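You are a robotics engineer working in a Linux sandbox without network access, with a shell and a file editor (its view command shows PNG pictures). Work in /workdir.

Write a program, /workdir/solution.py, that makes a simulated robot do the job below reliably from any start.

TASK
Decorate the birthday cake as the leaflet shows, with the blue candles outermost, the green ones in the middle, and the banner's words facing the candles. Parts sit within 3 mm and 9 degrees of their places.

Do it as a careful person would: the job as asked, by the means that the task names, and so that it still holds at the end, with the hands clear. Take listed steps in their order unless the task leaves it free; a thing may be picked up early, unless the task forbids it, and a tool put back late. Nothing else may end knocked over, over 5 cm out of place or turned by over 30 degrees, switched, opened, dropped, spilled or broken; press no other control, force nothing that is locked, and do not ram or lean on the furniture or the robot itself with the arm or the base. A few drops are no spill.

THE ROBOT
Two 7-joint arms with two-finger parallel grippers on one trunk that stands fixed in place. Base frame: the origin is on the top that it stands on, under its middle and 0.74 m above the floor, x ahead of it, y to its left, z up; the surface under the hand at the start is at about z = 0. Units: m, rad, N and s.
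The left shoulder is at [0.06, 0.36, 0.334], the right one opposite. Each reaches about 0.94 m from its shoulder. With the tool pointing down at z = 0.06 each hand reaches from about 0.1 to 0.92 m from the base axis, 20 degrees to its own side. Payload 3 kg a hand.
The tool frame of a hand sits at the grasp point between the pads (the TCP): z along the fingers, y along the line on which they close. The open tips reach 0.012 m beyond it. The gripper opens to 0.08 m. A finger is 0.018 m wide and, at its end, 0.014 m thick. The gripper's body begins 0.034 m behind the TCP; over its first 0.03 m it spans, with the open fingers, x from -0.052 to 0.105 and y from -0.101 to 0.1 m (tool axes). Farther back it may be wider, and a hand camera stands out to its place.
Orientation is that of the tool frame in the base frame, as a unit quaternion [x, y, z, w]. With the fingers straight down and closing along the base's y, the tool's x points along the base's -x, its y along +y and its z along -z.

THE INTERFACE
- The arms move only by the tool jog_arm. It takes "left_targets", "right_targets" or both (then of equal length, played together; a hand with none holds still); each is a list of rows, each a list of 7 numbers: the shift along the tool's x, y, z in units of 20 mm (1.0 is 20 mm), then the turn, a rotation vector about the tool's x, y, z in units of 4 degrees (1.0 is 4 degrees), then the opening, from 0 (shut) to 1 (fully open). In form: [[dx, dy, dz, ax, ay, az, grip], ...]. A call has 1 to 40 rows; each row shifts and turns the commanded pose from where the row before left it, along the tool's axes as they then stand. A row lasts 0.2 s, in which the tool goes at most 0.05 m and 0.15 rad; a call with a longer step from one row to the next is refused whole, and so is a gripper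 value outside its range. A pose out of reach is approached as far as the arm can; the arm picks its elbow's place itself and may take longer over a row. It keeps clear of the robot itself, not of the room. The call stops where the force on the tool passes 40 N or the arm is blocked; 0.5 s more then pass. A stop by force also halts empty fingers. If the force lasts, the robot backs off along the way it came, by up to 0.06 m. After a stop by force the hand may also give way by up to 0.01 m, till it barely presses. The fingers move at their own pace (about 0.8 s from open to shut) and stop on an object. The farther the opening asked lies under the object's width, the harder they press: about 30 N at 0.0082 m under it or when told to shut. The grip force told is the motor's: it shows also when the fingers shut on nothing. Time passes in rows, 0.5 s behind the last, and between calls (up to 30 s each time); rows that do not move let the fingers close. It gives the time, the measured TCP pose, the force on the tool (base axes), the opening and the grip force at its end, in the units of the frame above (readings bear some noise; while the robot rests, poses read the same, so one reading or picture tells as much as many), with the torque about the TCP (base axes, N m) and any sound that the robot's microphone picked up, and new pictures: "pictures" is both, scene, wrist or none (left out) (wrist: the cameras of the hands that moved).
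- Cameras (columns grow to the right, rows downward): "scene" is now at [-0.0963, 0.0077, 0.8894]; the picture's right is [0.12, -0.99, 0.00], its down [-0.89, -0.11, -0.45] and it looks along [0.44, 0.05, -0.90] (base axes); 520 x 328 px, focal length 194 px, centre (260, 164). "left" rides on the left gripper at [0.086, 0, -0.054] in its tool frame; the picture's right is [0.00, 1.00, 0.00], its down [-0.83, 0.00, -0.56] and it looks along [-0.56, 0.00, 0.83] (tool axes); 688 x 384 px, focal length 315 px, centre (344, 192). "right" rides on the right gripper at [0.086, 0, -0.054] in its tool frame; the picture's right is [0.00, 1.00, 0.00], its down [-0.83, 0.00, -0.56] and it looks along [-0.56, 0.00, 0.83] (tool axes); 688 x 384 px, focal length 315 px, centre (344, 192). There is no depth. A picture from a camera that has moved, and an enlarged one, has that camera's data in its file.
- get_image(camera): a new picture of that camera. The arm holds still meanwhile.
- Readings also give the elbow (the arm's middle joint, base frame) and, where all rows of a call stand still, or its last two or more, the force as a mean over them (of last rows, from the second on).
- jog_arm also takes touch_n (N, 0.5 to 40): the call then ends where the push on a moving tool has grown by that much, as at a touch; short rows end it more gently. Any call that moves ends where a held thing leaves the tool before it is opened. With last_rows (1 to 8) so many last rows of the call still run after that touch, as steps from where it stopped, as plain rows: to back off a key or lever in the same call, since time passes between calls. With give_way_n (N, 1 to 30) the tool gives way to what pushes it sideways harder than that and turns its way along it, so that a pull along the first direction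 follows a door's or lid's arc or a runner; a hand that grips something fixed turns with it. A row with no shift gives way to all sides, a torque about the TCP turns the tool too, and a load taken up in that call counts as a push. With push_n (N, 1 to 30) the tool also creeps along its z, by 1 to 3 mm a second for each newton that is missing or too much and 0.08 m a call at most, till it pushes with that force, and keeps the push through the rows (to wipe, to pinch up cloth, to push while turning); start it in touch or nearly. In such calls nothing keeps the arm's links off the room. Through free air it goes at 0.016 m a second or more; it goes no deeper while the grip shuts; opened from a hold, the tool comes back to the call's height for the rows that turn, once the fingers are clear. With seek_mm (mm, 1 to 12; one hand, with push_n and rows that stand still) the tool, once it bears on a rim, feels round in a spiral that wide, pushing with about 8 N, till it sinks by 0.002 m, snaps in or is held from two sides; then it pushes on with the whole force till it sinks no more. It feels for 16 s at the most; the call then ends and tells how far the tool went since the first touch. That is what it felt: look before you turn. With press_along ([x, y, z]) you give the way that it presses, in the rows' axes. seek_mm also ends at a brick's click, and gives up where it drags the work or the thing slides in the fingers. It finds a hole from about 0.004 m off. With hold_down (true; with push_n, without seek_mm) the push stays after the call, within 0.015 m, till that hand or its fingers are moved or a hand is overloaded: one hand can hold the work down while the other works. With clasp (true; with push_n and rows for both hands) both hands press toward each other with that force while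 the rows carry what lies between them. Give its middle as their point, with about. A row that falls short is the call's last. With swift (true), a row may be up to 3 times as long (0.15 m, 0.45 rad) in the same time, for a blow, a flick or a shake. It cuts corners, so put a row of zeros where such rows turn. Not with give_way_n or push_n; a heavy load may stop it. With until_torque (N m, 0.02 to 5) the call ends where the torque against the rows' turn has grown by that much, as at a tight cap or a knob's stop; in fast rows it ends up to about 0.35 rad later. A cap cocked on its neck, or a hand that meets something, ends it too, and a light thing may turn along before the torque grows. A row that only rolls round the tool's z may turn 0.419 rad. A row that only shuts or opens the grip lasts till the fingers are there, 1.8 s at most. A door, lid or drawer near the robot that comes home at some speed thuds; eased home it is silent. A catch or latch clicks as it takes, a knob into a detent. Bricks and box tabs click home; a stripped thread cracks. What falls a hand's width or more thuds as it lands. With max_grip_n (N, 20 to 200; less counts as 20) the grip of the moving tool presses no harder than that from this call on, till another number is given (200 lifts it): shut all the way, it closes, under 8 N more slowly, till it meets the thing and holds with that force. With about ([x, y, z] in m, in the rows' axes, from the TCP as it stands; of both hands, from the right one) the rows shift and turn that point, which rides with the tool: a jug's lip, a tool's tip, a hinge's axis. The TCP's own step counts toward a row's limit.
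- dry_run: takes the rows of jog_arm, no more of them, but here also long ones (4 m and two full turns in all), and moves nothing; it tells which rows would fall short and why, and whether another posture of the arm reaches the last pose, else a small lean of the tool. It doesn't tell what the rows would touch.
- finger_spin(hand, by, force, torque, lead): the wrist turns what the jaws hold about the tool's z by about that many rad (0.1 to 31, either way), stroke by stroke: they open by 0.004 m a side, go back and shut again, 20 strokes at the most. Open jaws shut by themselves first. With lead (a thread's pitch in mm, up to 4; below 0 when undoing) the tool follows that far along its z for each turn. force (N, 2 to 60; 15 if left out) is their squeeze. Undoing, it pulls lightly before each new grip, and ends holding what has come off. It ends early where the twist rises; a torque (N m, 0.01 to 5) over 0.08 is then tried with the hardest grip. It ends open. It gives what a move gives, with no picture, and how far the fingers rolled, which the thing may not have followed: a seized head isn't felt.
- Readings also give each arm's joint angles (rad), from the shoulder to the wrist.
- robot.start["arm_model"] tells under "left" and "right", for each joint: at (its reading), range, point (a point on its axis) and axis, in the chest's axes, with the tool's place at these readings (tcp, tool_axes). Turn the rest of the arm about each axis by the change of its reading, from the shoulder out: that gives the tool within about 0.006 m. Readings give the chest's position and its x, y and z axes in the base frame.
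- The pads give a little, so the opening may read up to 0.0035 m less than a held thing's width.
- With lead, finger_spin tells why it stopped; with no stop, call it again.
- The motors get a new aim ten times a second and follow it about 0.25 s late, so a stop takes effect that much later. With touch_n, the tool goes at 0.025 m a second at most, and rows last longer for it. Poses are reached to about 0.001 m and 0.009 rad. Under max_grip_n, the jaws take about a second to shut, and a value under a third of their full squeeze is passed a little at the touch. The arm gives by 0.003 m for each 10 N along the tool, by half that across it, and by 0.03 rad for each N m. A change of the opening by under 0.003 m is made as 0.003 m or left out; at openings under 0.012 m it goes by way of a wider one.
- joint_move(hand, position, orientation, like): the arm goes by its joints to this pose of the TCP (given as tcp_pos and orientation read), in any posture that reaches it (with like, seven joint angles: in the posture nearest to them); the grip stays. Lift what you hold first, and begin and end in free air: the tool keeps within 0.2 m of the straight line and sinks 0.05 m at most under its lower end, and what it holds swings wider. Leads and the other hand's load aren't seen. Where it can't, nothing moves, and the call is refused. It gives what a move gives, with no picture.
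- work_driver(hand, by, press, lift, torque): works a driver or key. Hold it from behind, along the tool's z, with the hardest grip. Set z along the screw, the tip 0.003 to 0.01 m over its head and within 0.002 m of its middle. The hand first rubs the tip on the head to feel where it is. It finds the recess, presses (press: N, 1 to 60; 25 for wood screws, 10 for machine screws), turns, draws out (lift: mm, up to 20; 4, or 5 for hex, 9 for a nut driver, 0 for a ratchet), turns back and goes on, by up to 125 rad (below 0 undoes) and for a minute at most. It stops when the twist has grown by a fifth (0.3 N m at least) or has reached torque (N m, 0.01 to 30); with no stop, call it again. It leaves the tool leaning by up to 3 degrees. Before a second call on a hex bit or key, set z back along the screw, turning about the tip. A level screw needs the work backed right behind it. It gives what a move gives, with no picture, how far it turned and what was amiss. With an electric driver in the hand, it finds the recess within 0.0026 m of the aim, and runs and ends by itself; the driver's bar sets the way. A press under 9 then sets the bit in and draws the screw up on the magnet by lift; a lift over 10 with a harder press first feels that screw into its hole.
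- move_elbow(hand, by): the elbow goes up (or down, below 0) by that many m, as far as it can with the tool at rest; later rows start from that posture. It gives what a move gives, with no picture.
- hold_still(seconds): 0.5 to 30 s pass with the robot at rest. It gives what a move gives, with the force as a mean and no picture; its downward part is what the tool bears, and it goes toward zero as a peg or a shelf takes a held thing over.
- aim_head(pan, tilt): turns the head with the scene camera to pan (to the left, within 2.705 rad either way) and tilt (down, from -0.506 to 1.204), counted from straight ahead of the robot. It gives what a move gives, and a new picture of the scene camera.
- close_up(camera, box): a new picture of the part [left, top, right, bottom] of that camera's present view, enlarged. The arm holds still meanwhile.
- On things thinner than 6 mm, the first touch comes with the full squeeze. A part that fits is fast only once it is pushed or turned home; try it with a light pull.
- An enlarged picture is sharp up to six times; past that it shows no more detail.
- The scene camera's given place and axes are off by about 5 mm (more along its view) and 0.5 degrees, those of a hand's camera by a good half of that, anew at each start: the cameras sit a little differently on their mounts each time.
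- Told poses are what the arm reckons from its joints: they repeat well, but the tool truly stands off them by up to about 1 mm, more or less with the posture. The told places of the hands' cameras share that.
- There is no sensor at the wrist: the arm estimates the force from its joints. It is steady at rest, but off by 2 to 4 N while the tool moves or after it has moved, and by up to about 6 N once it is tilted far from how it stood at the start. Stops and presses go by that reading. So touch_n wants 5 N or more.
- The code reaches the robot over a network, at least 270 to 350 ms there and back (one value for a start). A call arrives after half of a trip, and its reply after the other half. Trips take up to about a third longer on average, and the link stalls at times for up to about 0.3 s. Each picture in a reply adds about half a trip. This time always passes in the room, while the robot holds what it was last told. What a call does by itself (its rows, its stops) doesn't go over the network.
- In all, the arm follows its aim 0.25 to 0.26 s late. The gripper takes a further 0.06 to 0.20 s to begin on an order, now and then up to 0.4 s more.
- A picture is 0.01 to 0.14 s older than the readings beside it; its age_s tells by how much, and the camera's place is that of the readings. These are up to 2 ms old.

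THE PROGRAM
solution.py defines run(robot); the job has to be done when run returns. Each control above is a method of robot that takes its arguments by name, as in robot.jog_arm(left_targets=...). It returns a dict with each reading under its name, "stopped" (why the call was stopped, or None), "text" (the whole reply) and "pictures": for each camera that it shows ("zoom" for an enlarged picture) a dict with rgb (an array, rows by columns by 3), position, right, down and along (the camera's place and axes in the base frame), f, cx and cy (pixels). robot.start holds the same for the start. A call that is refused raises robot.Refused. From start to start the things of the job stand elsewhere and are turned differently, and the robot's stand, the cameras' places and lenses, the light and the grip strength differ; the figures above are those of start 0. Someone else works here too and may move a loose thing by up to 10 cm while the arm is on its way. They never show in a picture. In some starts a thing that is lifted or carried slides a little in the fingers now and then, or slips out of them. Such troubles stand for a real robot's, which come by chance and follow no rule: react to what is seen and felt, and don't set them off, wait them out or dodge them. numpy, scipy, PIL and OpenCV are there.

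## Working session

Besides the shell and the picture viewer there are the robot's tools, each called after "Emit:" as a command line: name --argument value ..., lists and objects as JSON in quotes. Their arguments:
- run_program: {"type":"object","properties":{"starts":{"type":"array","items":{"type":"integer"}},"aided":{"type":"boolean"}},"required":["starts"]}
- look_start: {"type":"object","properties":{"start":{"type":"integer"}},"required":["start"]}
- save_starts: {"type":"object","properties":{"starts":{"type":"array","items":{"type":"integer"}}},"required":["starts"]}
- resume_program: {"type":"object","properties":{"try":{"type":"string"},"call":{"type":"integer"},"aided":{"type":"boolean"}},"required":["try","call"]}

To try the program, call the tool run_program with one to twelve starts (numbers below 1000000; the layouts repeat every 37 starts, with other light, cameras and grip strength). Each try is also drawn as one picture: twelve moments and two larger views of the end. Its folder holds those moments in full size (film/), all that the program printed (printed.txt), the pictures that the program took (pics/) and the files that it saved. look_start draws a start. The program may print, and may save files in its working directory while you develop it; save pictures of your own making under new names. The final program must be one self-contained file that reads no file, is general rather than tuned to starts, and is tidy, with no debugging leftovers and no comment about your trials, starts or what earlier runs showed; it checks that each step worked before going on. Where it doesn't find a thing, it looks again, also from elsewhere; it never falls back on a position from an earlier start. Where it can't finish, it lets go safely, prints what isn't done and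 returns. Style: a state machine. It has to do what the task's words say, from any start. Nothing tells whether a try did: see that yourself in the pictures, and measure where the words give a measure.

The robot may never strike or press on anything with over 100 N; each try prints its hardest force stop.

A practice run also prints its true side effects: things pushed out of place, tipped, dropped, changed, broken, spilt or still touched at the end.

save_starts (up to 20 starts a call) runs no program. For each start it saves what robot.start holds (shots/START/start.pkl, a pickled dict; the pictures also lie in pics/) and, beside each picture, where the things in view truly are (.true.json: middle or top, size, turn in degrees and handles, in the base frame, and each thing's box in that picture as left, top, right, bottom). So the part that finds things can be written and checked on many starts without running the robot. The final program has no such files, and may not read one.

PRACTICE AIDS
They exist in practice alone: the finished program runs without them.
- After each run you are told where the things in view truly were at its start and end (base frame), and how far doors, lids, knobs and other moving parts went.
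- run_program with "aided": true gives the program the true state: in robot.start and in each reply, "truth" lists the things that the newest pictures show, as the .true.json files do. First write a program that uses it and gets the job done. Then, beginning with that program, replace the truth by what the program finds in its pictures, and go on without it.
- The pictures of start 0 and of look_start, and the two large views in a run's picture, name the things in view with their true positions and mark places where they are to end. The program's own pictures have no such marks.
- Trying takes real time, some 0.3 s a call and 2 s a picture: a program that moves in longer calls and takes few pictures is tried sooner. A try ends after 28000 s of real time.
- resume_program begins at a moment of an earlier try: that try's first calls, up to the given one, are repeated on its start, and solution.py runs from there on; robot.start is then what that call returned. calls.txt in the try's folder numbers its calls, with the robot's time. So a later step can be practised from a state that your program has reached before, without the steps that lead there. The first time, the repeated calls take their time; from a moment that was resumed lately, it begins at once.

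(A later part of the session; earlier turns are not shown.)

```bash
cd /workdir; cat src/g_table.py
```

```text
# ---------------------------------------------------------------- what is known of the table

MAST = (-0.1, 0.0, 0.11, 1.0)
ARM_BASES = [Thing(ARM_BASE_SHAPE, Pose(shoulder * (1, 1, 0))) for shoulder in SHOULDER.values()]


@dataclass(eq=False)
class Part(Thing):
    kind: Kind
    colour: str
    base: Thing = None  # the stand or the cake that it stands in
    views: list = field(default_factory=list)  # of it, as it lies loose
    failures: int = 0
    is_stuck: bool = None  # whether it lies where no fingers get at it


@dataclass(eq=False)
class Seat:
    """A place on the cake, in a hole or on other seats' parts, or else a hole in the stand."""
    kind: Kind
    spot: tuple
    colour: str
    on: tuple = ()
    in_stand: bool = False
    part: Part = None
    failures: int = 0

    @property
    def sink(self):
        return STAND_SINK if self.in_stand else self.kind.sink

    def __str__(self):
        return f"the {self.colour} {self.kind.name} " + ("in the stand" if self.in_stand else f"at {self.spot} mm")


def leaflet_seats():
    roses = [Seat(ROSE, spot, ROSE.colour) for spot in ROSE_SPOTS]
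    posts = [Seat(POST, spot, POST.colour) for spot in POST_SPOTS]
    banner = Seat(BANNER, (0, POST_SPOTS[0][1]), BANNER.colour, tuple(posts))
    stars = [Seat(STAR, post.spot, STAR.colour, (post,)) for post in posts]
    holders = [Seat(HOLDER, spot, HOLDER.colour) for spot in CANDLE_SPOTS]
    candles = [Seat(CANDLE, holder.spot, CANDLE_SPOTS[holder.spot], (holder,)) for holder in holders]
    return [*roses, *posts, banner, *stars, *holders, *candles]


def places(xs, ys, step, yaws=(0.0,)):
    return np.stack(grid(np.arange(*xs, step), np.arange(*ys, step), np.asarray(yaws)), -1)


def flat_freedom(thing, shift, spin):
    return Freedom(thing.pose.p, [shift * EX, shift * EY, 0.5 * MM * UP], [spin * UP])


def part_freedom(kind, pose, shift, rise, tilt, spin=None, pivot=None):
    """Shifts over the table and upward, tilts of the axis and, unless the part is round, turns about it."""
    turns = [tilt * pose.x, tilt * pose.y] + ([] if kind.is_round else [(spin or tilt) * pose.z])
    pivot = pose.at(*kind.shape.centroid) if pivot is None else pivot
    return Freedom(pivot, [shift * EX, shift * EY, rise * UP], turns)


def mouths_of(marks):
    return np.array([mark.pose.at(0, 0, mark.shape.corners[:, 2].max(initial=0)) for mark in marks])


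def colour_share(thing, colour, view):
    """How much of a thing's visible body shows the colour."""
    inside = [solid.middle + share * (solid.corners - solid.middle) for share in (0.15, 0.3, 0.45, 0.6, 0.75)
              for solid in thing.shape.solids if solid.hull.volume > 200 * MM ** 3]
    points = thing.pose.to_world(np.concatenate(inside))
    pixels = view.project(points[view.without(thing).shows(points)])
    return view.sample(view.mask("grey" if colour == "white" else colour), pixels).mean() if len(pixels) else 0.0


def wall_distance(views, outward, distances, line):
    """At which of the distances the dark table meets a light wall along the line, and how clearly."""
    lines, total, count = distances[:, None, None] * outward + line, 0, 10
    for view in views:
        seen = view.contains(view.project(lines), 4)
        wall, table = (view.sample(view.mask("light"), view.project(lines + by * outward)) for by in (0.008, -0.008))
        total, count = total + (np.clip((wall - table) / 0.25, -1, 1) * seen).sum(1), count + seen.sum(1)
    return distances[np.argmax(total / count)], np.max(total / count)


def clusters(points, area, least_area):
    """The middles of the thickest heaps of points, each of which stands for an area."""
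    while len(points):
        some = points[::len(points) // 300 + 1]
        near = norm(some[:, None] - points) < 0.014
        heap = points[near[near.sum(1).argmax()]]
        if len(heap) * area < least_area:
            return
        yield heap.mean(0)
        points = points[norm(points - heap.mean(0)) > 0.022]


class Table:
    def __init__(self, rng):
        self.rng = rng
        self.cake = self.stand = None
        self.boards, self.leaflets, self.clutter, self.parts = [], [], [], []
        self.seats = leaflet_seats()
        self.back_wall, self.right_wall = 0.69, -0.52

    @property
    def blocks(self):
        return [thing for thing in (self.stand, *self.boards, *self.clutter) if thing]

    @property
    def loose_parts(self):
        return [part for part in self.parts if not part.base]

    def space(self, without=()):
        space = Space(np.array([-0.5, self.right_wall, 0]), np.array([self.back_wall, 1.3, 1.4]), [MAST])
        for base in ARM_BASES:
            space.drums.append((*base.pose.p[:2], 0.08, 0.14))
            space.boxes.append((base.pose, np.array([-0.16, -0.098, 0]), np.array([0.025, 0.098, 0.025])))
        if not (self.cake and self.stand and self.leaflets):
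            space.boxes += [(Pose(), np.array([x, -2, 0]), np.array([1, 2, top])) for x, top in ((0.4, 0.28), (0.1, 0.2))]
            return space
        space.drums += [(*self.cake.pose.p[:2], 0.101, CAKE_TOP), (*self.cake.pose.p[:2], 0.111, 0.023),
                        (*self.cake.pose.p[:2], DRUM_RADIUS + MM, 0.013)]
        space.boxes += [(thing.pose, thing.shape.corners.min(0), thing.shape.corners.max(0)) for thing in self.blocks]
        for leaflet in self.leaflets:
            slope = leaflet.pose @ Pose(-0.096 * EX, turn(EY, 36 * DEG))
            space.boxes.append((slope, np.array([-0.008, -0.217, -0.006]), np.array([0.25, 0.217, 0.335])))
        space.balls = np.concatenate([moved_balls(self.cake.pose, BEADS), moved_balls(self.stand.pose, PEGS)] + [
            moved_balls(part.pose, part.shape.balls) for part in self.parts if part not in without])
        return space

    def screens(self, without=()):
        things = [self.cake, *self.blocks, *self.leaflets, *ARM_BASES, *self.parts]
        beads = [Balls(moved_balls(self.cake.pose, BEADS))] if self.cake else []
        return [thing for thing in things if thing and thing not in without] + beads

    def ground(self, points):
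        """The height of what a part would lie on."""
        height = np.where(norm(points[..., :2] - self.cake.pose.p[:2]) < 0.098, CAKE_TOP, 0.0)
        for board in (self.stand, *self.boards):
            size = board.shape.corners.max(0)
            height = np.where((np.abs(board.pose.to_local(points)[..., :2]) < size[:2]).all(-1), size[2], height)
        return height

    def is_on_cake(self, part):
        return norm(part.middle[:2] - self.cake.pose.p[:2]) < 0.1

    def on_table(self, points):
        return box_distance(points, np.array([0.03, self.right_wall, -1]), np.array([self.back_wall, 1.0, 1])) < 0

    def shift(self, thing, pose):
        """Notes a new pose of the cake or the stand; what stands in it goes along."""
        motion = pose @ thing.pose.inverse()
        for moved in [thing] + [part for part in self.parts if part.base is thing]:
            moved.pose = motion @ moved.pose

    def marks(self, seat):
        """What the seat's part goes into or onto."""
        mouth = Pose((*MM * np.array(seat.spot), STAND_TOP if seat.in_stand else CAKE_TOP))
        return [under.part for under in seat.on] or [Thing(Shape(hole(seat.kind)), self.base_of(seat).pose @ mouth)]

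    def base_of(self, seat):
        return self.stand if seat.in_stand else self.cake

    def home_of(self, part):
        """The seat in the stand that a part stands in."""
        return Seat(part.kind, tuple(self.stand.pose.inverse().at(*part.pose.p)[:2] / MM), part.colour, in_stand=True)

    def seat_pose(self, seat, marks):
        mouths = mouths_of(marks)
        axis = unit(np.mean([mark.pose.z for mark in marks], axis=0) + 0.3 * UP)
        along = mouths[1] - mouths[0] if len(marks) > 1 else self.cake.pose.x
        across = unit(np.cross(axis, along * (1, 1, 0)))
        axes = np.stack([np.cross(across, axis), across, axis], -1)
        return Pose(mouths.mean(0) - (seat.kind.mouth + seat.sink) * axis, axes)

    def is_home(self, seat, marks, pose):
        """Whether a part that stands in the seat at this pose is far enough in, upright and turned the right way."""
        home = self.seat_pose(seat, marks)
        angle = angle_between(pose.z, UP) if seat.kind.is_round else (home @ seat.kind.spins).gap_to(pose)[1].min()
        return (pose.p - home.p) @ home.z < 3.3 * MM and angle < 8 * DEG

    def stacked_on(self, seats):
        return [seat.part for seat in self.seats if seat.part and any(under in seats for under in seat.on)]

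    def spare_parts(self, kind, colour):
        seated = [seat.part for seat in self.seats]
        return [part for part in self.parts if (part.kind, part.colour) == (kind, colour) and part not in seated]

    def missing(self):
        """The kinds and colours of which fewer parts are known than the cake needs."""
        wanted = [(seat.kind, seat.colour) for seat in self.seats if not seat.part]
        return [sort for sort in dict.fromkeys(wanted) if len(self.spare_parts(*sort)) < wanted.count(sort)]

    # ------------------------------------------------------------ the large things

    def has_moved(self, thing, view):
        """Whether the view ought to show the cake or a board well, but does not show it in its place."""
        pattern = RING_PATTERN if thing is self.cake else BOARD_PATTERN
        seen = np.all([view.without(thing).shows(thing.pose.to_world(side), 3 * MM) for side in (pattern.on, pattern.off)],
                      axis=0)
        if seen.mean() < 0.4:
            return False
        shown = Pattern(pattern.colour, pattern.on[seen], pattern.off[seen])
        here = np.array([[*thing.pose.p[:2], thing.pose.yaw]])
        return shown.matches([view], here, self.rng, spread=(0.002, 0.002, 0.01))[0][1] < 0.25

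    def find_cake(self, views):
        (pose, score), = RING_PATTERN.matches(views, places((0.12, 0.65), (-0.7, 0.7), 0.007), self.rng,
                                              spread=(0.004, 0.004, 0))
        return pose.p if score > 0.4 else None

    def fit_cake(self, centre, views):
        """Finds how the cake is turned, from its open holes and from the parts that stand in the others."""
        solids = []
        for seat in self.seats:
            if seat.part:
                pose = self.cake.pose.inverse() @ seat.part.pose
                solids += [Solid(pose.to_world(s.corners) / MM, 0.5) for s in seat.part.shape.solids]
            elif not seat.on:
                solids.append(Solid(hole(seat.kind, seat.spot).corners / MM + CAKE_TOP / MM * UP, 0.3))
        freedom = Freedom(centre, [2.5 * MM * EX, 2.5 * MM * EY], [5 * DEG * UP])
        seeds = [(Pose(centre, turn(UP, yaw)), freedom) for yaw in circle(30)]
        fit = best_fits(Shape(*solids), seeds, views, self.rng, 4)[0]
        if fit.quality < (0.3 if self.cake else GOOD_FIT):
            return False
        if self.cake:
            self.shift(self.cake, fit.pose)
        self.cake = self.cake or Thing(CAKE_SHAPE, fit.pose)
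        return True

    def find_boards(self, views):
        """Tells the wooden boards apart: the stand has the banner on it, a bare one is low, others may be high."""
        found = BOARD_PATTERN.matches(views, places((0.12, 0.65), (-0.8, 1.05), 0.016, DEG * np.arange(0, 90, 10)),
                                      self.rng, 4)
        turned = [pose @ Pose(R=turn(UP, circle(4))) for pose, score in found if score > 0.35]
        if not turned:
            return
        poses = join(turned)
        if self.stand:
            distance, angle = poses.gap_to(self.stand.pose)
            if distance.min() < 0.13:
                self.shift(self.stand, poses[np.argmin(distance + 0.01 * angle)])
        elif (banners := BANNER_PATTERN.scores(poses, views)).max() > 0.06:
            self.stand = Thing(STAND_SHAPE, poses[banners.argmax()])
            self.parts += [Part(kind.shape, self.stand.pose @ Pose(MM * np.array(at)), kind, kind.colour, self.stand)
                           for kind, at in STOCK]
        if self.stand:
            self.refit_board(self.stand, views)
            boards = [self.other_board(poses, views) for poses in turned if norm(poses.p[0] - self.stand.pose.p) > 0.12]
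            self.boards = boards + [old for old in self.boards if all(norm(old.pose.p - b.pose.p) > 0.12 for b in boards)]

    def other_board(self, poses, views):
        top = poses[0].to_world(places((-0.07, 0.071), (-0.07, 0.071), 0.005) + 0.03 * UP)
        wood = [view.sample(view.mask("wood"), view.project(top[view.shows(top)])) for view in views]
        if np.concatenate(wood).mean() < 0.93:
            return Thing(RACK_SHAPE, poses[0])
        seeds = [(poses[i], flat_freedom(Thing(BOARD_SHAPE, poses[i]), 3 * MM, 2 * DEG)) for i in (0, 1)]
        return Thing(BOARD_SHAPE, best_fits(BOARD_SHAPE, seeds, views, self.rng)[0].pose)

    def refit_board(self, board, views):
        views = [view.without(board) for view in views]
        fit = fit_pose(board.shape, board.pose, flat_freedom(board, 3 * MM, 1.5 * DEG), views, self.rng)
        if fit.quality > 0.45 and sum(fit.seen) > 150:
            self.shift(board, Pose(fit.pose.p * (1, 1, 0), fit.pose.R))

    def find_leaflets(self, views):
        found = LEAFLET_PATTERN.matches(views, places((0.5, 0.75), (-0.5, 1.25), 0.008, DEG * np.arange(-12, 13, 3)),
                                        self.rng, 2, (0.005, 0.005, 0.02), apart=0.43)
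        self.leaflets = [Thing(LEAFLET_SHAPE, pose) for pose, score in found if score > 0.25]

    def find_walls(self, views):
        back, score = wall_distance(views, EX, np.arange(0.6, 0.86, 0.002), np.arange(-0.5, 1, 0.01)[:, None] * EY)
        if score > 0.22:
            self.back_wall = back - 0.012
        right, score = wall_distance(views, -EY, np.arange(0.45, 1.1, 0.002), np.arange(0.05, 0.65, 0.01)[:, None] * EX)
        self.right_wall = 0.012 - right if score > 0.5 else min(self.stand.pose.p[1] - 0.25, self.right_wall)

    def find_clutter(self, views):
        """Flat things of other kits, known by their brown colour."""
        self.clutter = []
        for view in views:
            pixels = np.argwhere(cv2.morphologyEx(view.mask("brown"), cv2.MORPH_OPEN, np.ones((2, 2))))[:, ::-1]
            points = view.on_level(pixels, 0.01)
            points = points[self.on_table(points) & in_sight(view.in_way + self.screens(), points, view.pose.p, 0.006)]
            cells = np.zeros((200, 400), np.uint8)
            cells[tuple((points[:, :2] / 0.005 + (0, 200)).astype(int).clip(0, (199, 399)).T)] = 1
            count, labels = cv2.connectedComponents(cv2.dilate(cells, np.ones((5, 5))))
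            for label in range(1, count):
                spots = (np.argwhere(cells & (labels == label)) + (0.5, -199.5)) * 0.005
                (x, y), size, yaw = cv2.minAreaRect(np.float32(spots))
                if len(spots) > 40:
                    half = np.array(size) / 2 / MM + 6
                    self.clutter.append(Thing(Shape(block((*-half, 0), (*half, 35))), flat_pose(x, y, yaw * DEG)))

    def read_candle_colours(self, view):
        """Shares out the colours that are still needed among the candles in the stand."""
        candles = [part for part in self.parts if part.kind is CANDLE and part.base is self.stand]
        colours = [seat.colour for seat in self.seats if seat.kind is CANDLE]
        shares = [{colour: colour_share(part, colour, view) for colour in set(colours)} for part in candles]
        best = max(permutations(colours, len(candles)), key=lambda order: sum(map(dict.get, shares, order)))
        for part, colour in zip(candles, best):
            part.colour = colour

    # ------------------------------------------------------------ loose parts

    def stray_spots(self, view, colour):
        """Where the view shows the colour on the table with no known thing to account for it."""
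        step = int(view.f / FOCAL_LENGTH + 0.3)
        pixels = step * np.argwhere(view.mask(colour)[::step, ::step])[:, ::-1]
        screens = view.in_way + self.screens()
        for level in (0.0, *{board.shape.corners[:, 2].max() for board in (self.stand, *self.boards)}, CAKE_TOP):
            points = view.on_level(pixels, level + 0.005)
            points = points[(self.ground(points) == level) & self.on_table(points)]
            points = points[in_sight(screens, points, view.pose.p, 0.004)]
            if len(points) and level < 0.1:
                area = (step / view.scale_at(points.mean(0))) ** 2
                yield from clusters(points, area, 60 * MM * MM)

    def grounded(self, shape, pose, view):
        """The pose, moved along the line of sight till the shape rests on what is under it."""
        centre = pose.at(*shape.centroid)
        height = centre[2] - pose.to_world(shape.corners)[:, 2].min() + self.ground(centre[None])[0]
        return pose.shifted(view.on_level(view.project(centre), height) - centre)

    def loose_freedom(self, kind, pose, shift, tilt):
        """A part next to an edge may lean on it, and so lie higher."""
        around = pose.at(*kind.shape.centroid) + 0.016 * heading(circle(12))
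        return part_freedom(kind, pose, shift, 5 * MM if np.ptp(self.ground(around)) else 0.6 * MM, tilt)

    def fit_loose(self, kind, spot, views, rivals=()):
        """The likeliest fit out of all ways in which a part can lie at a spot that the first view showed."""
        level, fits = self.ground(spot[None])[0], list(rivals)
        for tilt in kind.rests:
            rest, seeds = turn(EX, tilt * DEG), []
            height = level - ((kind.shape.corners - kind.shape.centroid) @ rest.T)[:, 2].min()
            centre = views[0].on_level(views[0].project(spot), height)
            for axes in turn(UP, circle(4 + int(14 * abs(np.sin(tilt * DEG))))) @ rest:
                pose = Pose(centre - axes @ kind.shape.centroid, axes)
                seeds.append((pose, self.loose_freedom(kind, pose, 0.15 * kind.shape.radius, 7 * DEG)))
            fits += best_fits(kind.shape, seeds, views, self.rng, 2)
        return max(fits, key=lambda fit: fit.evidence - kind.oddness(fit.pose))


class Search:
    """The places on the table that no picture has shown yet, when parts are thought to lie round a middle."""

    def __init__(self, table, middle):
        self.middle, self.looks = middle * (1, 1, 0), 0
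        spots = places((0.04, table.back_wall), (table.right_wall, 0.85), 0.015) + 0.008 * UP
        spots[:, 2] += table.ground(spots)
        self.spots = spots[table.space(table.parts).distance(spots) > 0.004]

    def note(self, view):
        self.spots = self.spots[~view.shows(self.spots, 0.003)]

    def next_points(self):
        """Takes out the likeliest patch of places; None when no likely ones are left."""
        weights = np.exp(-(norm(self.spots - self.middle) / 0.25) ** 2)
        if weights.sum() < 1:
            return None
        near = norm(self.spots[:, None] - self.spots) < 0.07
        patch = near[np.argmax(near @ weights)]
        points, self.spots = self.spots[patch], self.spots[~patch]
        self.looks += 1
        return points[::len(points) // 10 + 1]
```

```bash
cd /workdir; for s in 74 75 77 78 82 83 84 85 86 89 92 93; do echo "== $s"; tail -n 8 runs/023_start$s/printed.txt | cut -c1-1500 | grep -a done; done
```

```text
== 74
done 20 t=2094 real=5069 cpu=732 ['579:the seat of the white candle holder at (50.2, -50.2) mm is not to be made out', '633:the right hand did not get hold of the candle holder', '637:the candle holder is no longer there', '643:no hand gets at the candle holder']
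== 75
done 20 t=2482 real=6032 cpu=908 ['484:the right hand did not get hold of the candle holder', '543:the right hand did not get hold of the candle holder', '553:the right hand did not get hold of the candle holder', '597:the left camera gets no view of the seat', '609:the left camera gets no view of the seat', '631:the left camera gets no view of the seat', '634:the left camera gets no view of the seat', '637:the left camera gets no view of the seat', '650:the left camera gets no view of the seat', '751:the left camera gets no view of the seat', '767:the left camera gets no view of the seat']
== 77
done 20 t=1832 real=4517 cpu=577 ['368:the seat of the white candle holder at (-68.6, -18.4) mm is not to be made out', '391:the seat of the white candle holder at (-68.6, -18.4) mm is not to be made out', '407:the seat of the white candle holder at (-68.6, -18.4) mm is not to be made out', '455:the right camera gets no view of the seat', '458:the right camera gets no view of the seat', '461:the right camera gets no view of the seat', '471:the right camera gets no view of the seat']
== 78
done 14 t=1648 real=4398 cpu=668 ['422:the candle holder does not come to rest over its seat', '741:no hand gets at the candle', '741:no hand gets at the candle', '741:no hand gets at the candle', '748:no hand gets at the candle', '748:no hand gets at the candle', '748:no hand gets at the candle', '748:no hand gets at the candle', '755:no hand gets at the candle', '755:no hand gets at the candle', '755:no hand gets at the candle', '755:no hand gets at the candle', '762:no hand gets at the candle', '762:no hand gets at the candle']
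== 82
done 20 t=1721 real=4309 cpu=529 ['612:the left arm was stopped on its way: stopped (left hand): the force on the tool passed its limit at 40 N (the readings are from after the stop); the commanded pose is now the measured one']
== 83
done 20 t=1746 real=4395 cpu=571 []
== 84
done 20 t=1844 real=4667 cpu=639 ['267:the seat of the teal banner at (0, 48) mm is not to be made out']
== 85
done 20 t=1759 real=4338 cpu=528 ['768:the candle does not go in']
== 86
done 20 t=1816 real=4363 cpu=552 ['33:the rose is no longer there', '161:the left hand did not get hold of the rose', '174:the right hand did not get hold of the rose', '652:the right hand did not get hold of the candle holder', '656:the candle holder is no longer there']
== 89
done 20 t=1838 real=4574 cpu=660 ['496:the left hand did not get hold of the candle holder']
== 92
done 13 t=1988 real=4910 cpu=716 ['328:the seat of the teal banner at (0, 48) mm is not to be made out', '350:the seat of the teal banner at (0, 48) mm is not to be made out', '751:the right hand did not get hold of the candle holder', '760:the right hand did not get hold of the candle holder', '769:the right hand did not get hold of the candle holder', '785:the right hand did not get hold of the candle holder', '794:the right hand did not get hold of the candle holder', '803:the right hand did not get hold of the candle holder', '812:the right hand did not get hold of the candle holder', '828:the right hand did not get hold of the candle holder', '837:the right hand did not get hold of the candle holder', '846:the right hand did not get hold of the candle holder', '855:the right hand did not get hold of the candle holder', '871:the right hand did not get hold of the candle holder']
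== 93
done 20 t=1839 real=4641 cpu=596 ['472:the left camera gets no view of the seat']
```

```bash
cd /workdir; cat src/c_space.py
```

```text
# ---------------------------------------------------------------- free space

def with_radius(points, radius):
    return np.column_stack([points, np.broadcast_to(radius, len(points))])


def moved_balls(pose, balls):
    return with_radius(pose.to_world(balls[:, :3]), balls[:, 3])


# Balls round the right arm's links: link, centre in the link's frame, radius. The left arm is its mirror image.
ARM_BALLS = np.array([
    (0, 0, 0, -.12, .065), (0, 0, 0, -.18, .065), (0, 0, -.08, 0, .06), (0, 0, -.03, 0, .06),
    (1, 0, 0, .03, .06), (1, 0, 0, .08, .06), (1, 0, -.12, 0, .065), (1, 0, -.17, 0, .065),
    (2, 0, 0, -.06, .06), (2, 0, 0, -.1, .065), (2, .08, .06, 0, .06), (2, .08, .02, 0, .06),
    (3, 0, 0, .02, .06), (3, 0, 0, .06, .06), (3, -.08, .095, 0, .065), (3, -.08, .06, 0, .06),
    (4, 0, 0, -.22, .065), (4, 0, .05, -.18, .055), (4, 0, .08, -.13, .04), (4, 0, .09, -.08, .04),
    (4, 0, .035, 0, .06), (4, 0, .08, 0, .06),
    (5, 0, 0, 0, .058), (5, .085, .035, 0, .055), (5, .085, -.01, 0, .055), (5, .04, .01, 0, .055),
    (5, .088, .055, 0, .05)])
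IS_LIMB = np.arange(len(ARM_BALLS)) >= 6  # the first two balls make up the column, the next four the shoulder
COLUMN = with_radius(np.array([0, -0.06, -0.12, -0.18])[:, None] * UP, (0.075, 0.063, 0.063, 0.063))  # as seen from the shoulder
SHOULDER_ROOM = 0.125  # that the shoulder may take up as it turns
# Boxes round the hand without its fingers: lower and upper corner in the tool's frame.
HAND_BOXES = MM * np.array([
    ((-22, -103, -58), (22, 103, -31)), ((-33, -105, -112), (33, 105, -58)),
    ((-53, -19, -84), (-28, 19, -43)), ((67, -16, -86), (108, 16, -47)),
    ((25, -8, -99), (72, 8, -64)), ((-48, -48, -170), (48, 48, -108)),
    ((-26, -103, -152), (26, 103, -110))])


def hand_boxes(opening):
    g = opening / 2 / MM
    finger = MM * np.array([((-9, g, -6), (9, g + 14.5, 8)), ((-6, g, 8), (6, g + 14.5, 12)),
                            ((-10.5, g + 5, -34), (10.5, g + 26, -9))])
    twin = finger.copy()
    twin[:, :, 1] = -finger[:, ::-1, 1]
    return np.concatenate([finger, twin, HAND_BOXES])


def box_distance(points, low, high):
    beyond = np.maximum(low - points, points - high)
    x, y, z = beyond[..., 0], beyond[..., 1], beyond[..., 2]
    outside = np.sqrt(np.maximum(x, 0) ** 2 + np.maximum(y, 0) ** 2 + np.maximum(z, 0) ** 2)
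    return outside + np.minimum(np.maximum(np.maximum(x, y), z), 0)


def hand_distance(points, opening):
    """From points in the tool's frame to the hand."""
    return np.min([box_distance(points, *box) for box in hand_boxes(opening)], axis=0)


def box_edges(boxes, step):
    """Points along the edges of boxes."""
    points = []
    for low, high in boxes:
        counts = np.ceil((high - low) / step).astype(int) + 1
        lattice = np.stack(grid(*map(np.linspace, low, high, counts)), -1)
        points.append(lattice[(np.isclose(lattice, low) | np.isclose(lattice, high)).sum(1) >= 2])
    return np.concatenate(points)


HAND_EDGES = box_edges(HAND_BOXES, 0.035)


@cache
def hand_points(opening):
    fingers = hand_boxes(opening)[:6]
    return np.concatenate([box_edges(fingers[[0, 3]], 0.01), box_edges(fingers[[1, 2, 4, 5]], 0.015), HAND_EDGES])


def arm_balls(hand, q):
    links = link_poses(hand, q)
    index, mirror = ARM_BALLS[:, 0].astype(int), -SIDE[hand]
    centres = ARM_BALLS[:, 1:4] * np.where(index[:, None] % 2, (1, 1, mirror), (1, mirror, 1))
    return links.p[..., index, :] + (links.R[..., index, :, :] @ centres[..., None])[..., 0]


NO_BALLS = np.zeros((0, 4))


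@dataclass
class Space:
    """What one arm has to keep clear of."""
    low: np.ndarray  # the free room's corners
    high: np.ndarray
    drums: list = field(default_factory=list)  # x, y, radius and top of upright cylinders
    boxes: list = field(default_factory=list)  # pose, lower and upper corner
    balls: np.ndarray = field(default_factory=NO_BALLS.copy)
    refused: list = field(default_factory=list)  # hands with postures that the robot would not go to

    def with_arm(self, hand, q, opening, load=NO_BALLS):
        tool = tool_pose(hand, q)
        balls = [self.balls, with_radius(arm_balls(hand, q), ARM_BALLS[:, 4] + 0.01 * IS_LIMB),
                 with_radius(tool.to_world(hand_points(opening)), 0), moved_balls(tool, load)]
        boxes = self.boxes + [(tool, *box) for box in hand_boxes(opening)]
        return replace(self, boxes=boxes, balls=np.concatenate(balls))

    def solid_distance(self, points):
        distance = np.minimum(points - self.low, self.high - points).min(-1)
        for x, y, radius, top in self.drums:
            side = np.hypot(points[..., 0] - x, points[..., 1] - y) - radius
            over = points[..., 2] - top
            outside = np.hypot(np.maximum(side, 0), np.maximum(over, 0))
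            distance = np.minimum(distance, outside + np.minimum(np.maximum(side, over), 0))
        for pose, low, high in self.boxes:
            near = norm(points - pose.at(*(low + high) / 2)) < norm(high - low) / 2 + 0.11
            local = (points[near] - pose.p) @ pose.R
            distance[near] = np.minimum(distance[near], box_distance(local, low, high))
        return distance

    def distance(self, points):
        distance = self.solid_distance(points)
        batch = 1 + 10 ** 6 // (1 + distance.size)
        for first in range(0, len(self.balls), batch):
            centres, radius = self.balls[first:first + batch, :3], self.balls[first:first + batch, 3]
            square = dot(points, points)[..., None] - 2 * points @ centres.T + dot(centres, centres)
            distance = np.minimum(distance, (np.sqrt(np.maximum(square, 0)) - radius).min(-1))
        return distance

    def hand_clearance(self, tools, opening, load=NO_BALLS):
        """For an array of tool poses; clearances above 4 cm are not told apart."""
        clearance = np.minimum(self.solid_distance(tools.to_world(hand_points(opening))).min(-1), 0.04)
        balls = self.balls[box_distance(self.balls[:, :3], tools.p.min(0), tools.p.max(0)) < 0.25 + self.balls[:, 3]]
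        local = tools.to_local(balls[:, :3])
        radius = np.broadcast_to(balls[:, 3], local.shape[:-1])
        near = norm(local + 0.07 * UP) < 0.18 + radius
        to_balls = np.ones(near.shape)
        to_balls[near] = hand_distance(local[near], opening) - radius[near]
        clearance = np.minimum(clearance, to_balls.min(-1, initial=1))
        if len(load):
            carried = self.distance(tools.to_world(load[:, :3])) - load[:, 3]
            clearance = np.minimum(clearance, carried.min(-1))
        return clearance

    def arm_gaps(self, hand, q, opening):
        """For an array of postures, the gaps to the room, the robot, refused postures and the other shoulder's sweep."""
        balls, radius, tool = arm_balls(hand, q), ARM_BALLS[:, 4], tool_pose(hand, q)
        column = SHOULDER[OTHER[hand]] + COLUMN[:, :3]
        to_column = np.minimum((norm(balls[:, :, None] - column) - radius[:, None]).min(1),
                               hand_distance(tool.to_local(column), opening))
        own = [(norm(balls[:, :8, None] - balls[:, None, 20:]) - radius[:8, None] - radius[20:]).min(-1) - 0.005,
               hand_distance(tool.to_local(balls[:, :20]), opening) - radius[:20], to_column - COLUMN[:, 3]]
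        refused = [0.2 * np.abs(q - bad)[:, :6].max(-1) - 0.04 for arm, bad in self.refused if arm == hand]
        return np.array([(self.distance(balls[:, 2:]) - (radius + np.where(IS_LIMB, 0.005, -0.025))[2:]).min(-1),
                         np.concatenate(own, -1).min(-1), np.min([np.ones(len(q)), *refused], axis=0),
                         to_column[:, 0] - SHOULDER_ROOM])

    def gaps(self, hand, q, opening, load=NO_BALLS):
        """The hand's clearance, and those of the arm's gaps that have to be kept."""
        return np.vstack([self.hand_clearance(tool_pose(hand, q), opening, load), self.arm_gaps(hand, q, opening)[:3]])


def open_space():
    return Space(np.full(3, -9.0), np.full(3, 9.0))


# ---------------------------------------------------------------- planning

TWISTS = DEG * np.arange(-100, 101, 20)
JOINT_ROOM = 0.07
TRAVEL_CLEARANCE = 0.02


@dataclass
class Posture:
    """One candidate of a search, with the joint angles at each of its stations."""
    index: int
    q: np.ndarray
    cost: float


def strain_of(hand, q):
    """How awkward postures are."""
    limits, straight_wrist = np.maximum(0.3 - joint_room(q), 0), np.maximum(0.6 - q[..., 5], 0)
    twisted = 0.04 * q[..., 0] ** 2 + 0.1 * q[..., 4] ** 2
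    return 12 * limits ** 2 + 4 * straight_wrist ** 2 + 0.5 * elbow_swivel(hand, q) ** 2 + twisted


def least_strain(hand, tools):
    """For each tool pose the strain of the arm's easiest posture; infinite when out of reach."""
    q = np.array([joints_for(hand, tools, twist) for twist in TWISTS[1::2]])
    return np.where(joint_room(q) > JOINT_ROOM, strain_of(hand, q), np.inf).min(0)


def sweep_clearance(space, stations, opening):
    """The hand's least clearance at the stations and halfway between them."""
    halves = [Pose((a.p + b.p) / 2, a.R) for a, b in zip(stations, stations[1:])]
    return np.min([space.hand_clearance(tools, opening) for tools in [*stations, *halves]], axis=0)


def postures(space, hand, stations, opening, cost=0.0, near=None, groups=None, least=0.5 * MM, most=8):
    """The cheapest candidates, one of each group, that the arm can take through all stations with one twist.

    Each station is an array of tool poses, with one entry for each candidate.
    """
    count = len(stations[0].p)
    groups = np.arange(count) if groups is None else groups
    index, twist = grid(np.nonzero(np.isfinite(np.broadcast_to(cost, count)))[0], TWISTS)
    q = np.zeros((len(index), 0, 7))
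    for station in stations:
        q = np.concatenate([q, joints_for(hand, station[index], twist)[:, None]], 1)
        keep = (joint_room(q[:, -1]) > JOINT_ROOM) & (np.abs(q[:, -1, 3:] - q[:, 0, 3:]).max(-1) < 1.3)
        index, twist, q = index[keep], twist[keep], q[keep]
    cost = np.broadcast_to(cost, count)[index] + strain_of(hand, q).max(-1)
    if near is not None:
        cost = cost + 0.15 * np.abs(q[:, 0] - near).max(-1)
    clearance, to_beat = np.full(count, np.inf), np.full(groups.max() + 1, np.inf)
    found, waiting = {}, np.argsort(cost)
    while len(waiting):
        batch, waiting = waiting[:150], waiting[150:]
        fresh = np.unique(index[batch][np.isinf(clearance[index[batch]])])
        if len(fresh):
            clearance[fresh] = sweep_clearance(space, [station[fresh] for station in stations], opening)
        batch = batch[clearance[index[batch]] > least]
        if len(batch):
            gaps = space.arm_gaps(hand, q[batch].reshape(-1, 7), opening).reshape(4, len(batch), -1).min(-1)
            for i, gap, to_shoulder in zip(batch, gaps[:3].min(0), gaps[3]):
                total = cost[i] + crowding(clearance[index[i]]) + max(1 - gap / 0.04, 0) ** 2
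                total += max(1.5 - to_shoulder / 0.02, 0)
                if gap > max(least, 0.005) and total < to_beat[groups[index[i]]]:
                    to_beat[groups[index[i]]] = total
                    found[groups[index[i]]] = Posture(index[i], q[i], total)
        limit = np.minimum(to_beat, np.sort(to_beat)[:most].max())[groups[index[waiting]]]
        known = clearance[index[waiting]]
        waiting = waiting[(known > least) & (cost[waiting] + crowding(known) < limit)]
    return sorted(found.values(), key=lambda posture: posture.cost)[:most]


def crowding(clearance):
    return 0.5 * np.maximum(1 - clearance / 0.015, 0) ** 2 + 1.5 * np.maximum(1 - clearance / 0.003, 0)


def pieces(hand, start, goal):
    """Postures on a joint move, so close together that the tool keeps near the straight lines between them."""
    path = tool_pose(hand, np.linspace(start, goal, 15)).p
    chord = np.linspace(path[0], path[-1], len(path))
    if norm(path - chord).max() < 0.15 and path[:, 2].min() > chord[:, 2].min() - 0.035:
        return [goal]
    return pieces(hand, start, (start + goal) / 2) + pieces(hand, (start + goal) / 2, goal)


def via_postures(hand, start, goal, rng, count=90):
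    """Random postures beside a joint move: with the tool drawn up, back and outward, or just shaken."""
    between = start + np.clip(rng.uniform(-0.3, 1.3, (count, 1)), 0, 1) * (goal - start)
    spread = np.linspace(0.02, 0.2, count)[:, None]
    tools, (up, back, out) = tool_pose(hand, between), rng.uniform(0, 1.3, (3, count, 1)) ** 2
    away = up * UP - back * tools.z + out * SIDE[hand] * EY + 0.4 * rng.normal(size=(count, 3))
    drawn = joints_for(hand, tools.shifted(spread * away), twist_of(hand, between) * rng.uniform(0.3, 1.2, count))
    vias = np.concatenate([drawn, between + rng.normal(size=(count, 7)) * spread * 2.5])
    return vias[joint_room(vias) > JOINT_ROOM]


def find_route(spaces, hand, start, goal, opening, load, rng):
    """Postures that lead from start to goal in straight joint moves, or None.

    Near its ends a route may have less than the usual clearance, but only of the sort that is short there.
    """
    def gaps(q):
        return np.concatenate([space.gaps(hand, q, opening, load) for space in spaces])

    ends = np.array([start, goal])
    end_points, end_gaps = tool_pose(hand, ends).p, gaps(ends).T[..., None] - MM

    def is_clear(q):
        away = norm(tool_pose(hand, q).p - end_points[:, None])[:, None]
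        need = np.maximum(end_gaps + 0.1 * away, np.minimum(end_gaps + 0.5 * away, 2 * MM))
        return (gaps(q) >= np.minimum(need.min(0), TRAVEL_CLEARANCE)).all(0)

    def is_open(a, b):
        q = np.linspace(a, b, 3 + int(np.abs((b - a) * [2, 2, 2, 2, 1, 1, 0.5]).max() / 0.05))
        return is_clear(q[::5]).all() and is_clear(q).all()

    def grow(tree, via):
        """Adds a path to the via to a list of paths, from their root or from the nearest one's end."""
        for i in sorted({0, np.argmin([norm(path[-1] - via) for path in tree])}):
            if is_open(tree[i][-1], via):
                tree.append(tree[i] + [via])
                return tree[-1]
        return None

    def shortened(path):
        last = next((i for i in range(len(path) - 1, 1, -1) if is_open(path[0], path[i])), 1)
        return [path[last], *shortened(path[last:])] if len(path) > 1 else []

    if is_open(start, goal):
        return [goal]
    trees = [[start]], [[goal]]
    for _ in range(3):
        vias = via_postures(hand, *(tree[rng.integers(len(tree))][-1] for tree in trees), rng)
        vias = vias[is_clear(vias)] if len(vias) else vias
        for via in sorted(vias, key=lambda q: norm(q - start) + norm(q - goal))[:50]:
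            out, back = (grow(tree, via) for tree in trees)
            if out and back:
                return shortened(out + back[-2::-1])
    return None
```

```bash
cd /workdir; cat dev/dry.py dev/st.py dev/ed.py dev/mk.sh
```

```text
# kinematic dry run of the whole job on made-up layouts: dry.py seed [seed ...]
exec(open('/workdir/dev/st.py').read())
import traceback
TABLES=pickle.load(open('/workdir/dev/tables.pkl','rb'))
def make(seed,touch=0):
    rng=np.random.default_rng(seed); s=seed%100; var=seed//100; D=TABLES[s]
    t=Table(np.random.default_rng(0)); t.cake=Thing(CAKE_SHAPE,Pose(*D['cake'])@Pose(R=turn(UP,np.array(var*np.pi/2))))
    t.stand=Thing(STAND_SHAPE,Pose(*D['stand'])); t.boards=[Thing(RACK_SHAPE if r else BOARD_SHAPE,Pose(*p)) for r,p in D['boards']]
    t.leaflets=[Thing(LEAFLET_SHAPE,Pose(*p)) for p in D['leaflets']]; t.back_wall,t.right_wall=D['walls']
    t.clutter=[Thing(Shape(block((-c[0]/MM,-c[1]/MM,0),c/MM)),Pose(*p)) for c,p in D['clutter']]
    cols=list(rng.permutation(list(CANDLE_SPOTS.values())))
    t.parts=[Part(k.shape,t.stand.pose@Pose(MM*np.array(at)),k,k.colour or cols.pop(),t.stand) for k,at in STOCK]
    L=list(D['loose'])
    while sum(r for r,_ in L)<3: L.append((True,(np.array([.2,.0,.04]),turn(EY,np.array(2.5)))))
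    while len(L)<9: L.append((False,(np.array([.2,.08,.001]),turn(EY,np.array(68*DEG)))))
    for r,p in L:
        k=ROSE if r else HOLDER; pose=Pose(*p); c=pose.at(*k.shape.middle)
        for _ in range(30 if var else 0):
            R=turn(UP,rng.uniform(0,7))@pose.R; new=Pose(c-R@k.shape.middle+rng.normal(size=3)*(.012,.012,0),R); sp=t.space()
            if replace(sp,low=sp.low-UP).distance(new.to_world(k.shape.balls[:,:3])).min()>0 and pose.to_world(k.shape.corners)[:,2].min()<.003: pose=new; break
        t.parts.append(Part(k.shape,pose,k,k.colour))
    return s,t
class Fake:
    class Refused(Exception): pass
    start=pickle.load(open('/workdir/shots/0/start.pkl','rb'))
lean=lambda h: round(np.arctan2(h.tool.z[0],-h.tool.z[2])/DEG) if abs(h.tool.y[1])>.99 else round(angle_between(h.tool.z,-UP)/DEG)+.1
NOTES=[]; J=[None]
def note(*a): NOTES.append(' '.join(map(str,a))); VERB and _p('   ',*a)
_p=print; VERB=os.environ.get('V'); LASTP=['']
def print(*a): LASTP[0]=str(a[0])
def f_jog(s,hand,*targets,speed=.2,opening=None,**o):
    j=J[0]
    if opening is not None:
        s.grip[hand]=opening; s.opening[hand]=round(opening if opening>0 else (s.load.hold.width if s.holds_part(hand) else j._w)-.0007,4)
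    for t in targets:
        line=s.aim[hand].toward(t,np.linspace(0,1,6)); q=joints_for(hand,line,twist_of(hand,s.q[hand]))
        if not (joint_room(q)>0).all(): note('jog out of range',j._state,joint_room(q).min().round(2)); q=np.where(np.isnan(q),s.q[hand],q)
        sp=s.fixed_space([j.part,*j.ignored] if j.part else [])
        if j._state not in('hand_over','prepare'): sp=s.space_beside(OTHER[hand],space=sp)
        c=sp.gaps(hand,q,s.opening[hand])[:4].min()
        if c<-.001 and j._state!='prepare': note('jog clearance',j._state,j.part.kind.name,round(c/MM,1))
        s.q[hand]=q[-1]; s.aim[hand]=s.tool[hand]=t
Body.jog=f_jog
def f_move(s,hand,q,splits=3): s.q[hand]=q; s.aim[hand]=s.tool[hand]=tool_pose(hand,q); J[0]._moves+=1; return True
Body.joint_move=f_move
def f_pic(s,hand,box=None):
    v=View(s.camera(hand),FOCAL_LENGTH,PICTURE_SIZE/2)
    if box is not None:
        k=688/(box[2]-box[0]); v=View(v.pose,v.f*k,(v.centre-box[:2])*k)
    return v
Body.picture=f_pic
Table.has_moved=lambda *a:False; Table.refit_board=lambda *a:None
def f_fit(shape,pose,freedom,views,rng,count=0):
    seen=[shape.outline(pose,v).lengths.sum() for v in views]; who=sys._getframe(1).f_code.co_name; j=J[0]
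    if who=='register' and len(views)>3 or who=='fit_seated' and len(views)>2: note('poor view',who,j._state,j.part.kind.name,np.round(seen),j.reach.hand,round(j.reach.hold.width/MM),lean(j.reach.hold),j.seat.spot)
    if who=='measure_held' and j._fresh:
        j._fresh=False; pose=freedom.apply(pose,rng.normal(size=6)*.5)
    return Fit(pose,np.array([.9*(x>3) for x in seen]),np.array(seen),np.zeros((len(views),2)),0.)
fit_pose=f_fit; colour_share=lambda part,colour,view: float(part.colour==colour)
_grip=Job.grip
def f_grip(s,hand,tool,hold,*a): s._w=hold.width; s._fresh=True; _grip(s,hand,tool,hold,*a)
Job.grip=f_grip; Job.survey=lambda s:s.carry if s.crew.load else s.choose; Job.survey.__name__='survey'
Table.grounded=lambda s,shape,pose,view:pose
def f_search(s):
    s.table.parts.append(s.part); s.part.pose=Table.grounded(s.table,0,s.part.pose,0); return s.choose
def f_gather(s,hand,view):
    if s._state=='rake':
        p=s._forgot; tip=s.crew.carried().pose.p; d=(tip-p.middle)*(1,1,0); p.pose=p.pose.shifted(.4*d); p.is_stuck=None; s.table.parts.append(p); note('raked',p.kind.name,(p.middle/MM).round()); return
    p=s.part; p.is_stuck=None; p.pose=p.pose.shifted((s.table.ground(p.middle[None])[0]+.0002-p.corners[:,2].min())*UP); p.failures=0; s.table.parts.append(p); note('dragged',p.kind.name,0)
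Job.gather=f_gather; _forget=Job.forget
def f_forget(s,p): s._forgot=p; _forget(s,p)
Job.forget=f_forget
f_search.__name__='search'; Job.search=f_search
def skip(n):
    def ed(j):
        t=j.table
        for seat in t.seats[:n]:
            p=t.spare_parts(seat.kind,seat.colour)[0]; p.pose=t.seat_pose(seat,t.marks(seat)); p.base=t.cake; seat.part=p
    return ed
Table.fit_loose=lambda s,k,p,v,r:r[0]
def dry(seed,stop=None,touch=.12,edit=None,upto=20):
    if isinstance(seed,str):
        j=J[0]=load(f"/workdir/runs/{seed.replace('@','/states/')}_choose.pkl"); t=j.table; s=-1; j.crew.robot=Fake(); j._moves=0; j._fresh=False
        upto=min(upto+sum(x.part is not None for x in t.seats),20)
        for x in t.seats+t.parts: x.failures=0
    else:
        s,t=make(seed,touch); j=J[0]=Job(Fake()); j.table=j.crew.table=t; j._moves=0; j._fresh=False; j._state='prepare'; j.prepare()
        j.hunt=Search(t,t.boards[0].pose.p)
    NOTES.clear(); state=j.choose; T={}; n={}; tr=[]; t00=time.process_time()
    if edit: edit(j)
    while state:
        j._state=name=state.__name__; t0=time.process_time()
        VERB and _p(name,j.seat,(j.reach.hand,round(j.reach.hold.width/MM),round(angle_between(j.reach.hold.tool.z,-UP)/DEG),round(j.reach.cost,1)) if name in('approach','align') else '')
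        nxt=j.step(state); T[name]=T.get(name,0)+time.process_time()-t0; n[name]=n.get(name,0)+1
        if nxt==j.recover:
            tr.append(f'{j.seat.kind.name[:8]}{j.seat.spot}:{name}:{LASTP[0]}'); VERB and _p('!!',LASTP[0])
            if stop and stop in LASTP[0]: return j
        state=nxt
        if len(tr)>8 or upto<20 and j.table.seats[upto-1].part: break
    from collections import Counter
    _p(f'seed {seed} lay {s} yaw {t.cake.pose.yaw/DEG:.0f} done {sum(x.part is not None for x in t.seats)} cpu {time.process_time()-t00:.0f} passes {n.get("hand_over",0)} moves {j._moves}',{k:round(v) for k,v in T.items() if v>8})
    for k,c in Counter(tr).items(): _p('    T',c,k)
    for k,c in list(Counter(x.split('[')[0] if 'poor' in x else ' '.join(x.split()[:-1]) for x in NOTES).items()): _p('    N',c,k,[x for x in NOTES if x.startswith(k)][0][len(k):])
    return j
if __name__=='__main__':
    for a in sys.argv[1:]:
        a,lo,hi=(a.split(':')+['0','20'])[:3] if a.count(':')!=1 else a.split(':')+['20']
        dry(a if '@' in a else int(a),edit=skip(int(lo)),upto=int(hi))
exec(open('/workdir/dev/lib.py').read())
View.__getstate__=lambda s:s.__dict__
def load(path):
    u=type('U',(pickle.Unpickler,),dict(persistent_load=lambda s,k: None if k=='robot' else globals()[k.split()[-1]]))(open(path,'rb'))
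    j=u.load()
    for k in ('drags','alarms','reviews','strokes','passes','shoves'): j.__dict__.setdefault(k,0)
    j.__dict__.setdefault('gauge',None)
    for p in j.table.parts:
        for v in p.views: v.__dict__.setdefault('offset',np.zeros(3))
    return j
def why(space,hand,tools,opening,stations=None):
    st=stations or stations_of(tools)
    for i in range(len(st[0].p)):
        S=[s[[i]] for s in st]; hc=[round(space.hand_clearance(s,opening)[0]/MM,1) for s in S]; best=None
        for tw in TWISTS:
            q=np.array([joints_for(hand,s,tw)[0] for s in S]); jr=np.nan_to_num(joint_room(q),nan=-9)
            ac=space.arm_gaps(hand,np.nan_to_num(q),opening).min(0)
            sc=min(jr.min()-JOINT_ROOM,(ac.min()-.005)*5)
            if best is None or sc>best[0]: best=(sc,round(tw/DEG),jr.round(2).tolist(),(ac/MM).round().tolist(),q[jr.argmin()].round(1).tolist())
        print(hand,i,hc,best[1:])
def sub(p,*pairs):
    p='/workdir/src/'+p if '/' not in p else '/workdir/'+p; s=open(p).read()
    for a,b in zip(pairs[::2],pairs[1::2]):
        assert a in s,(p,a); s=s.replace(a,b)
    open(p,'w').write(s)
def between(p,a,b,new):
    p='/workdir/src/'+p if '/' not in p else '/workdir/'+p; s=open(p).read()
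    i=s.index(a); j=s.index(b,i) if b else len(s); open(p,'w').write(s[:i]+new+s[j:])
#!/bin/bash
# usage: mk.sh 'dict(parts=2)'
cd /workdir; { cat src/*.py; echo; cat dev/hooks.py; echo "DEV=${1:-dict()}"; } > solution.py; python -m py_compile solution.py
```

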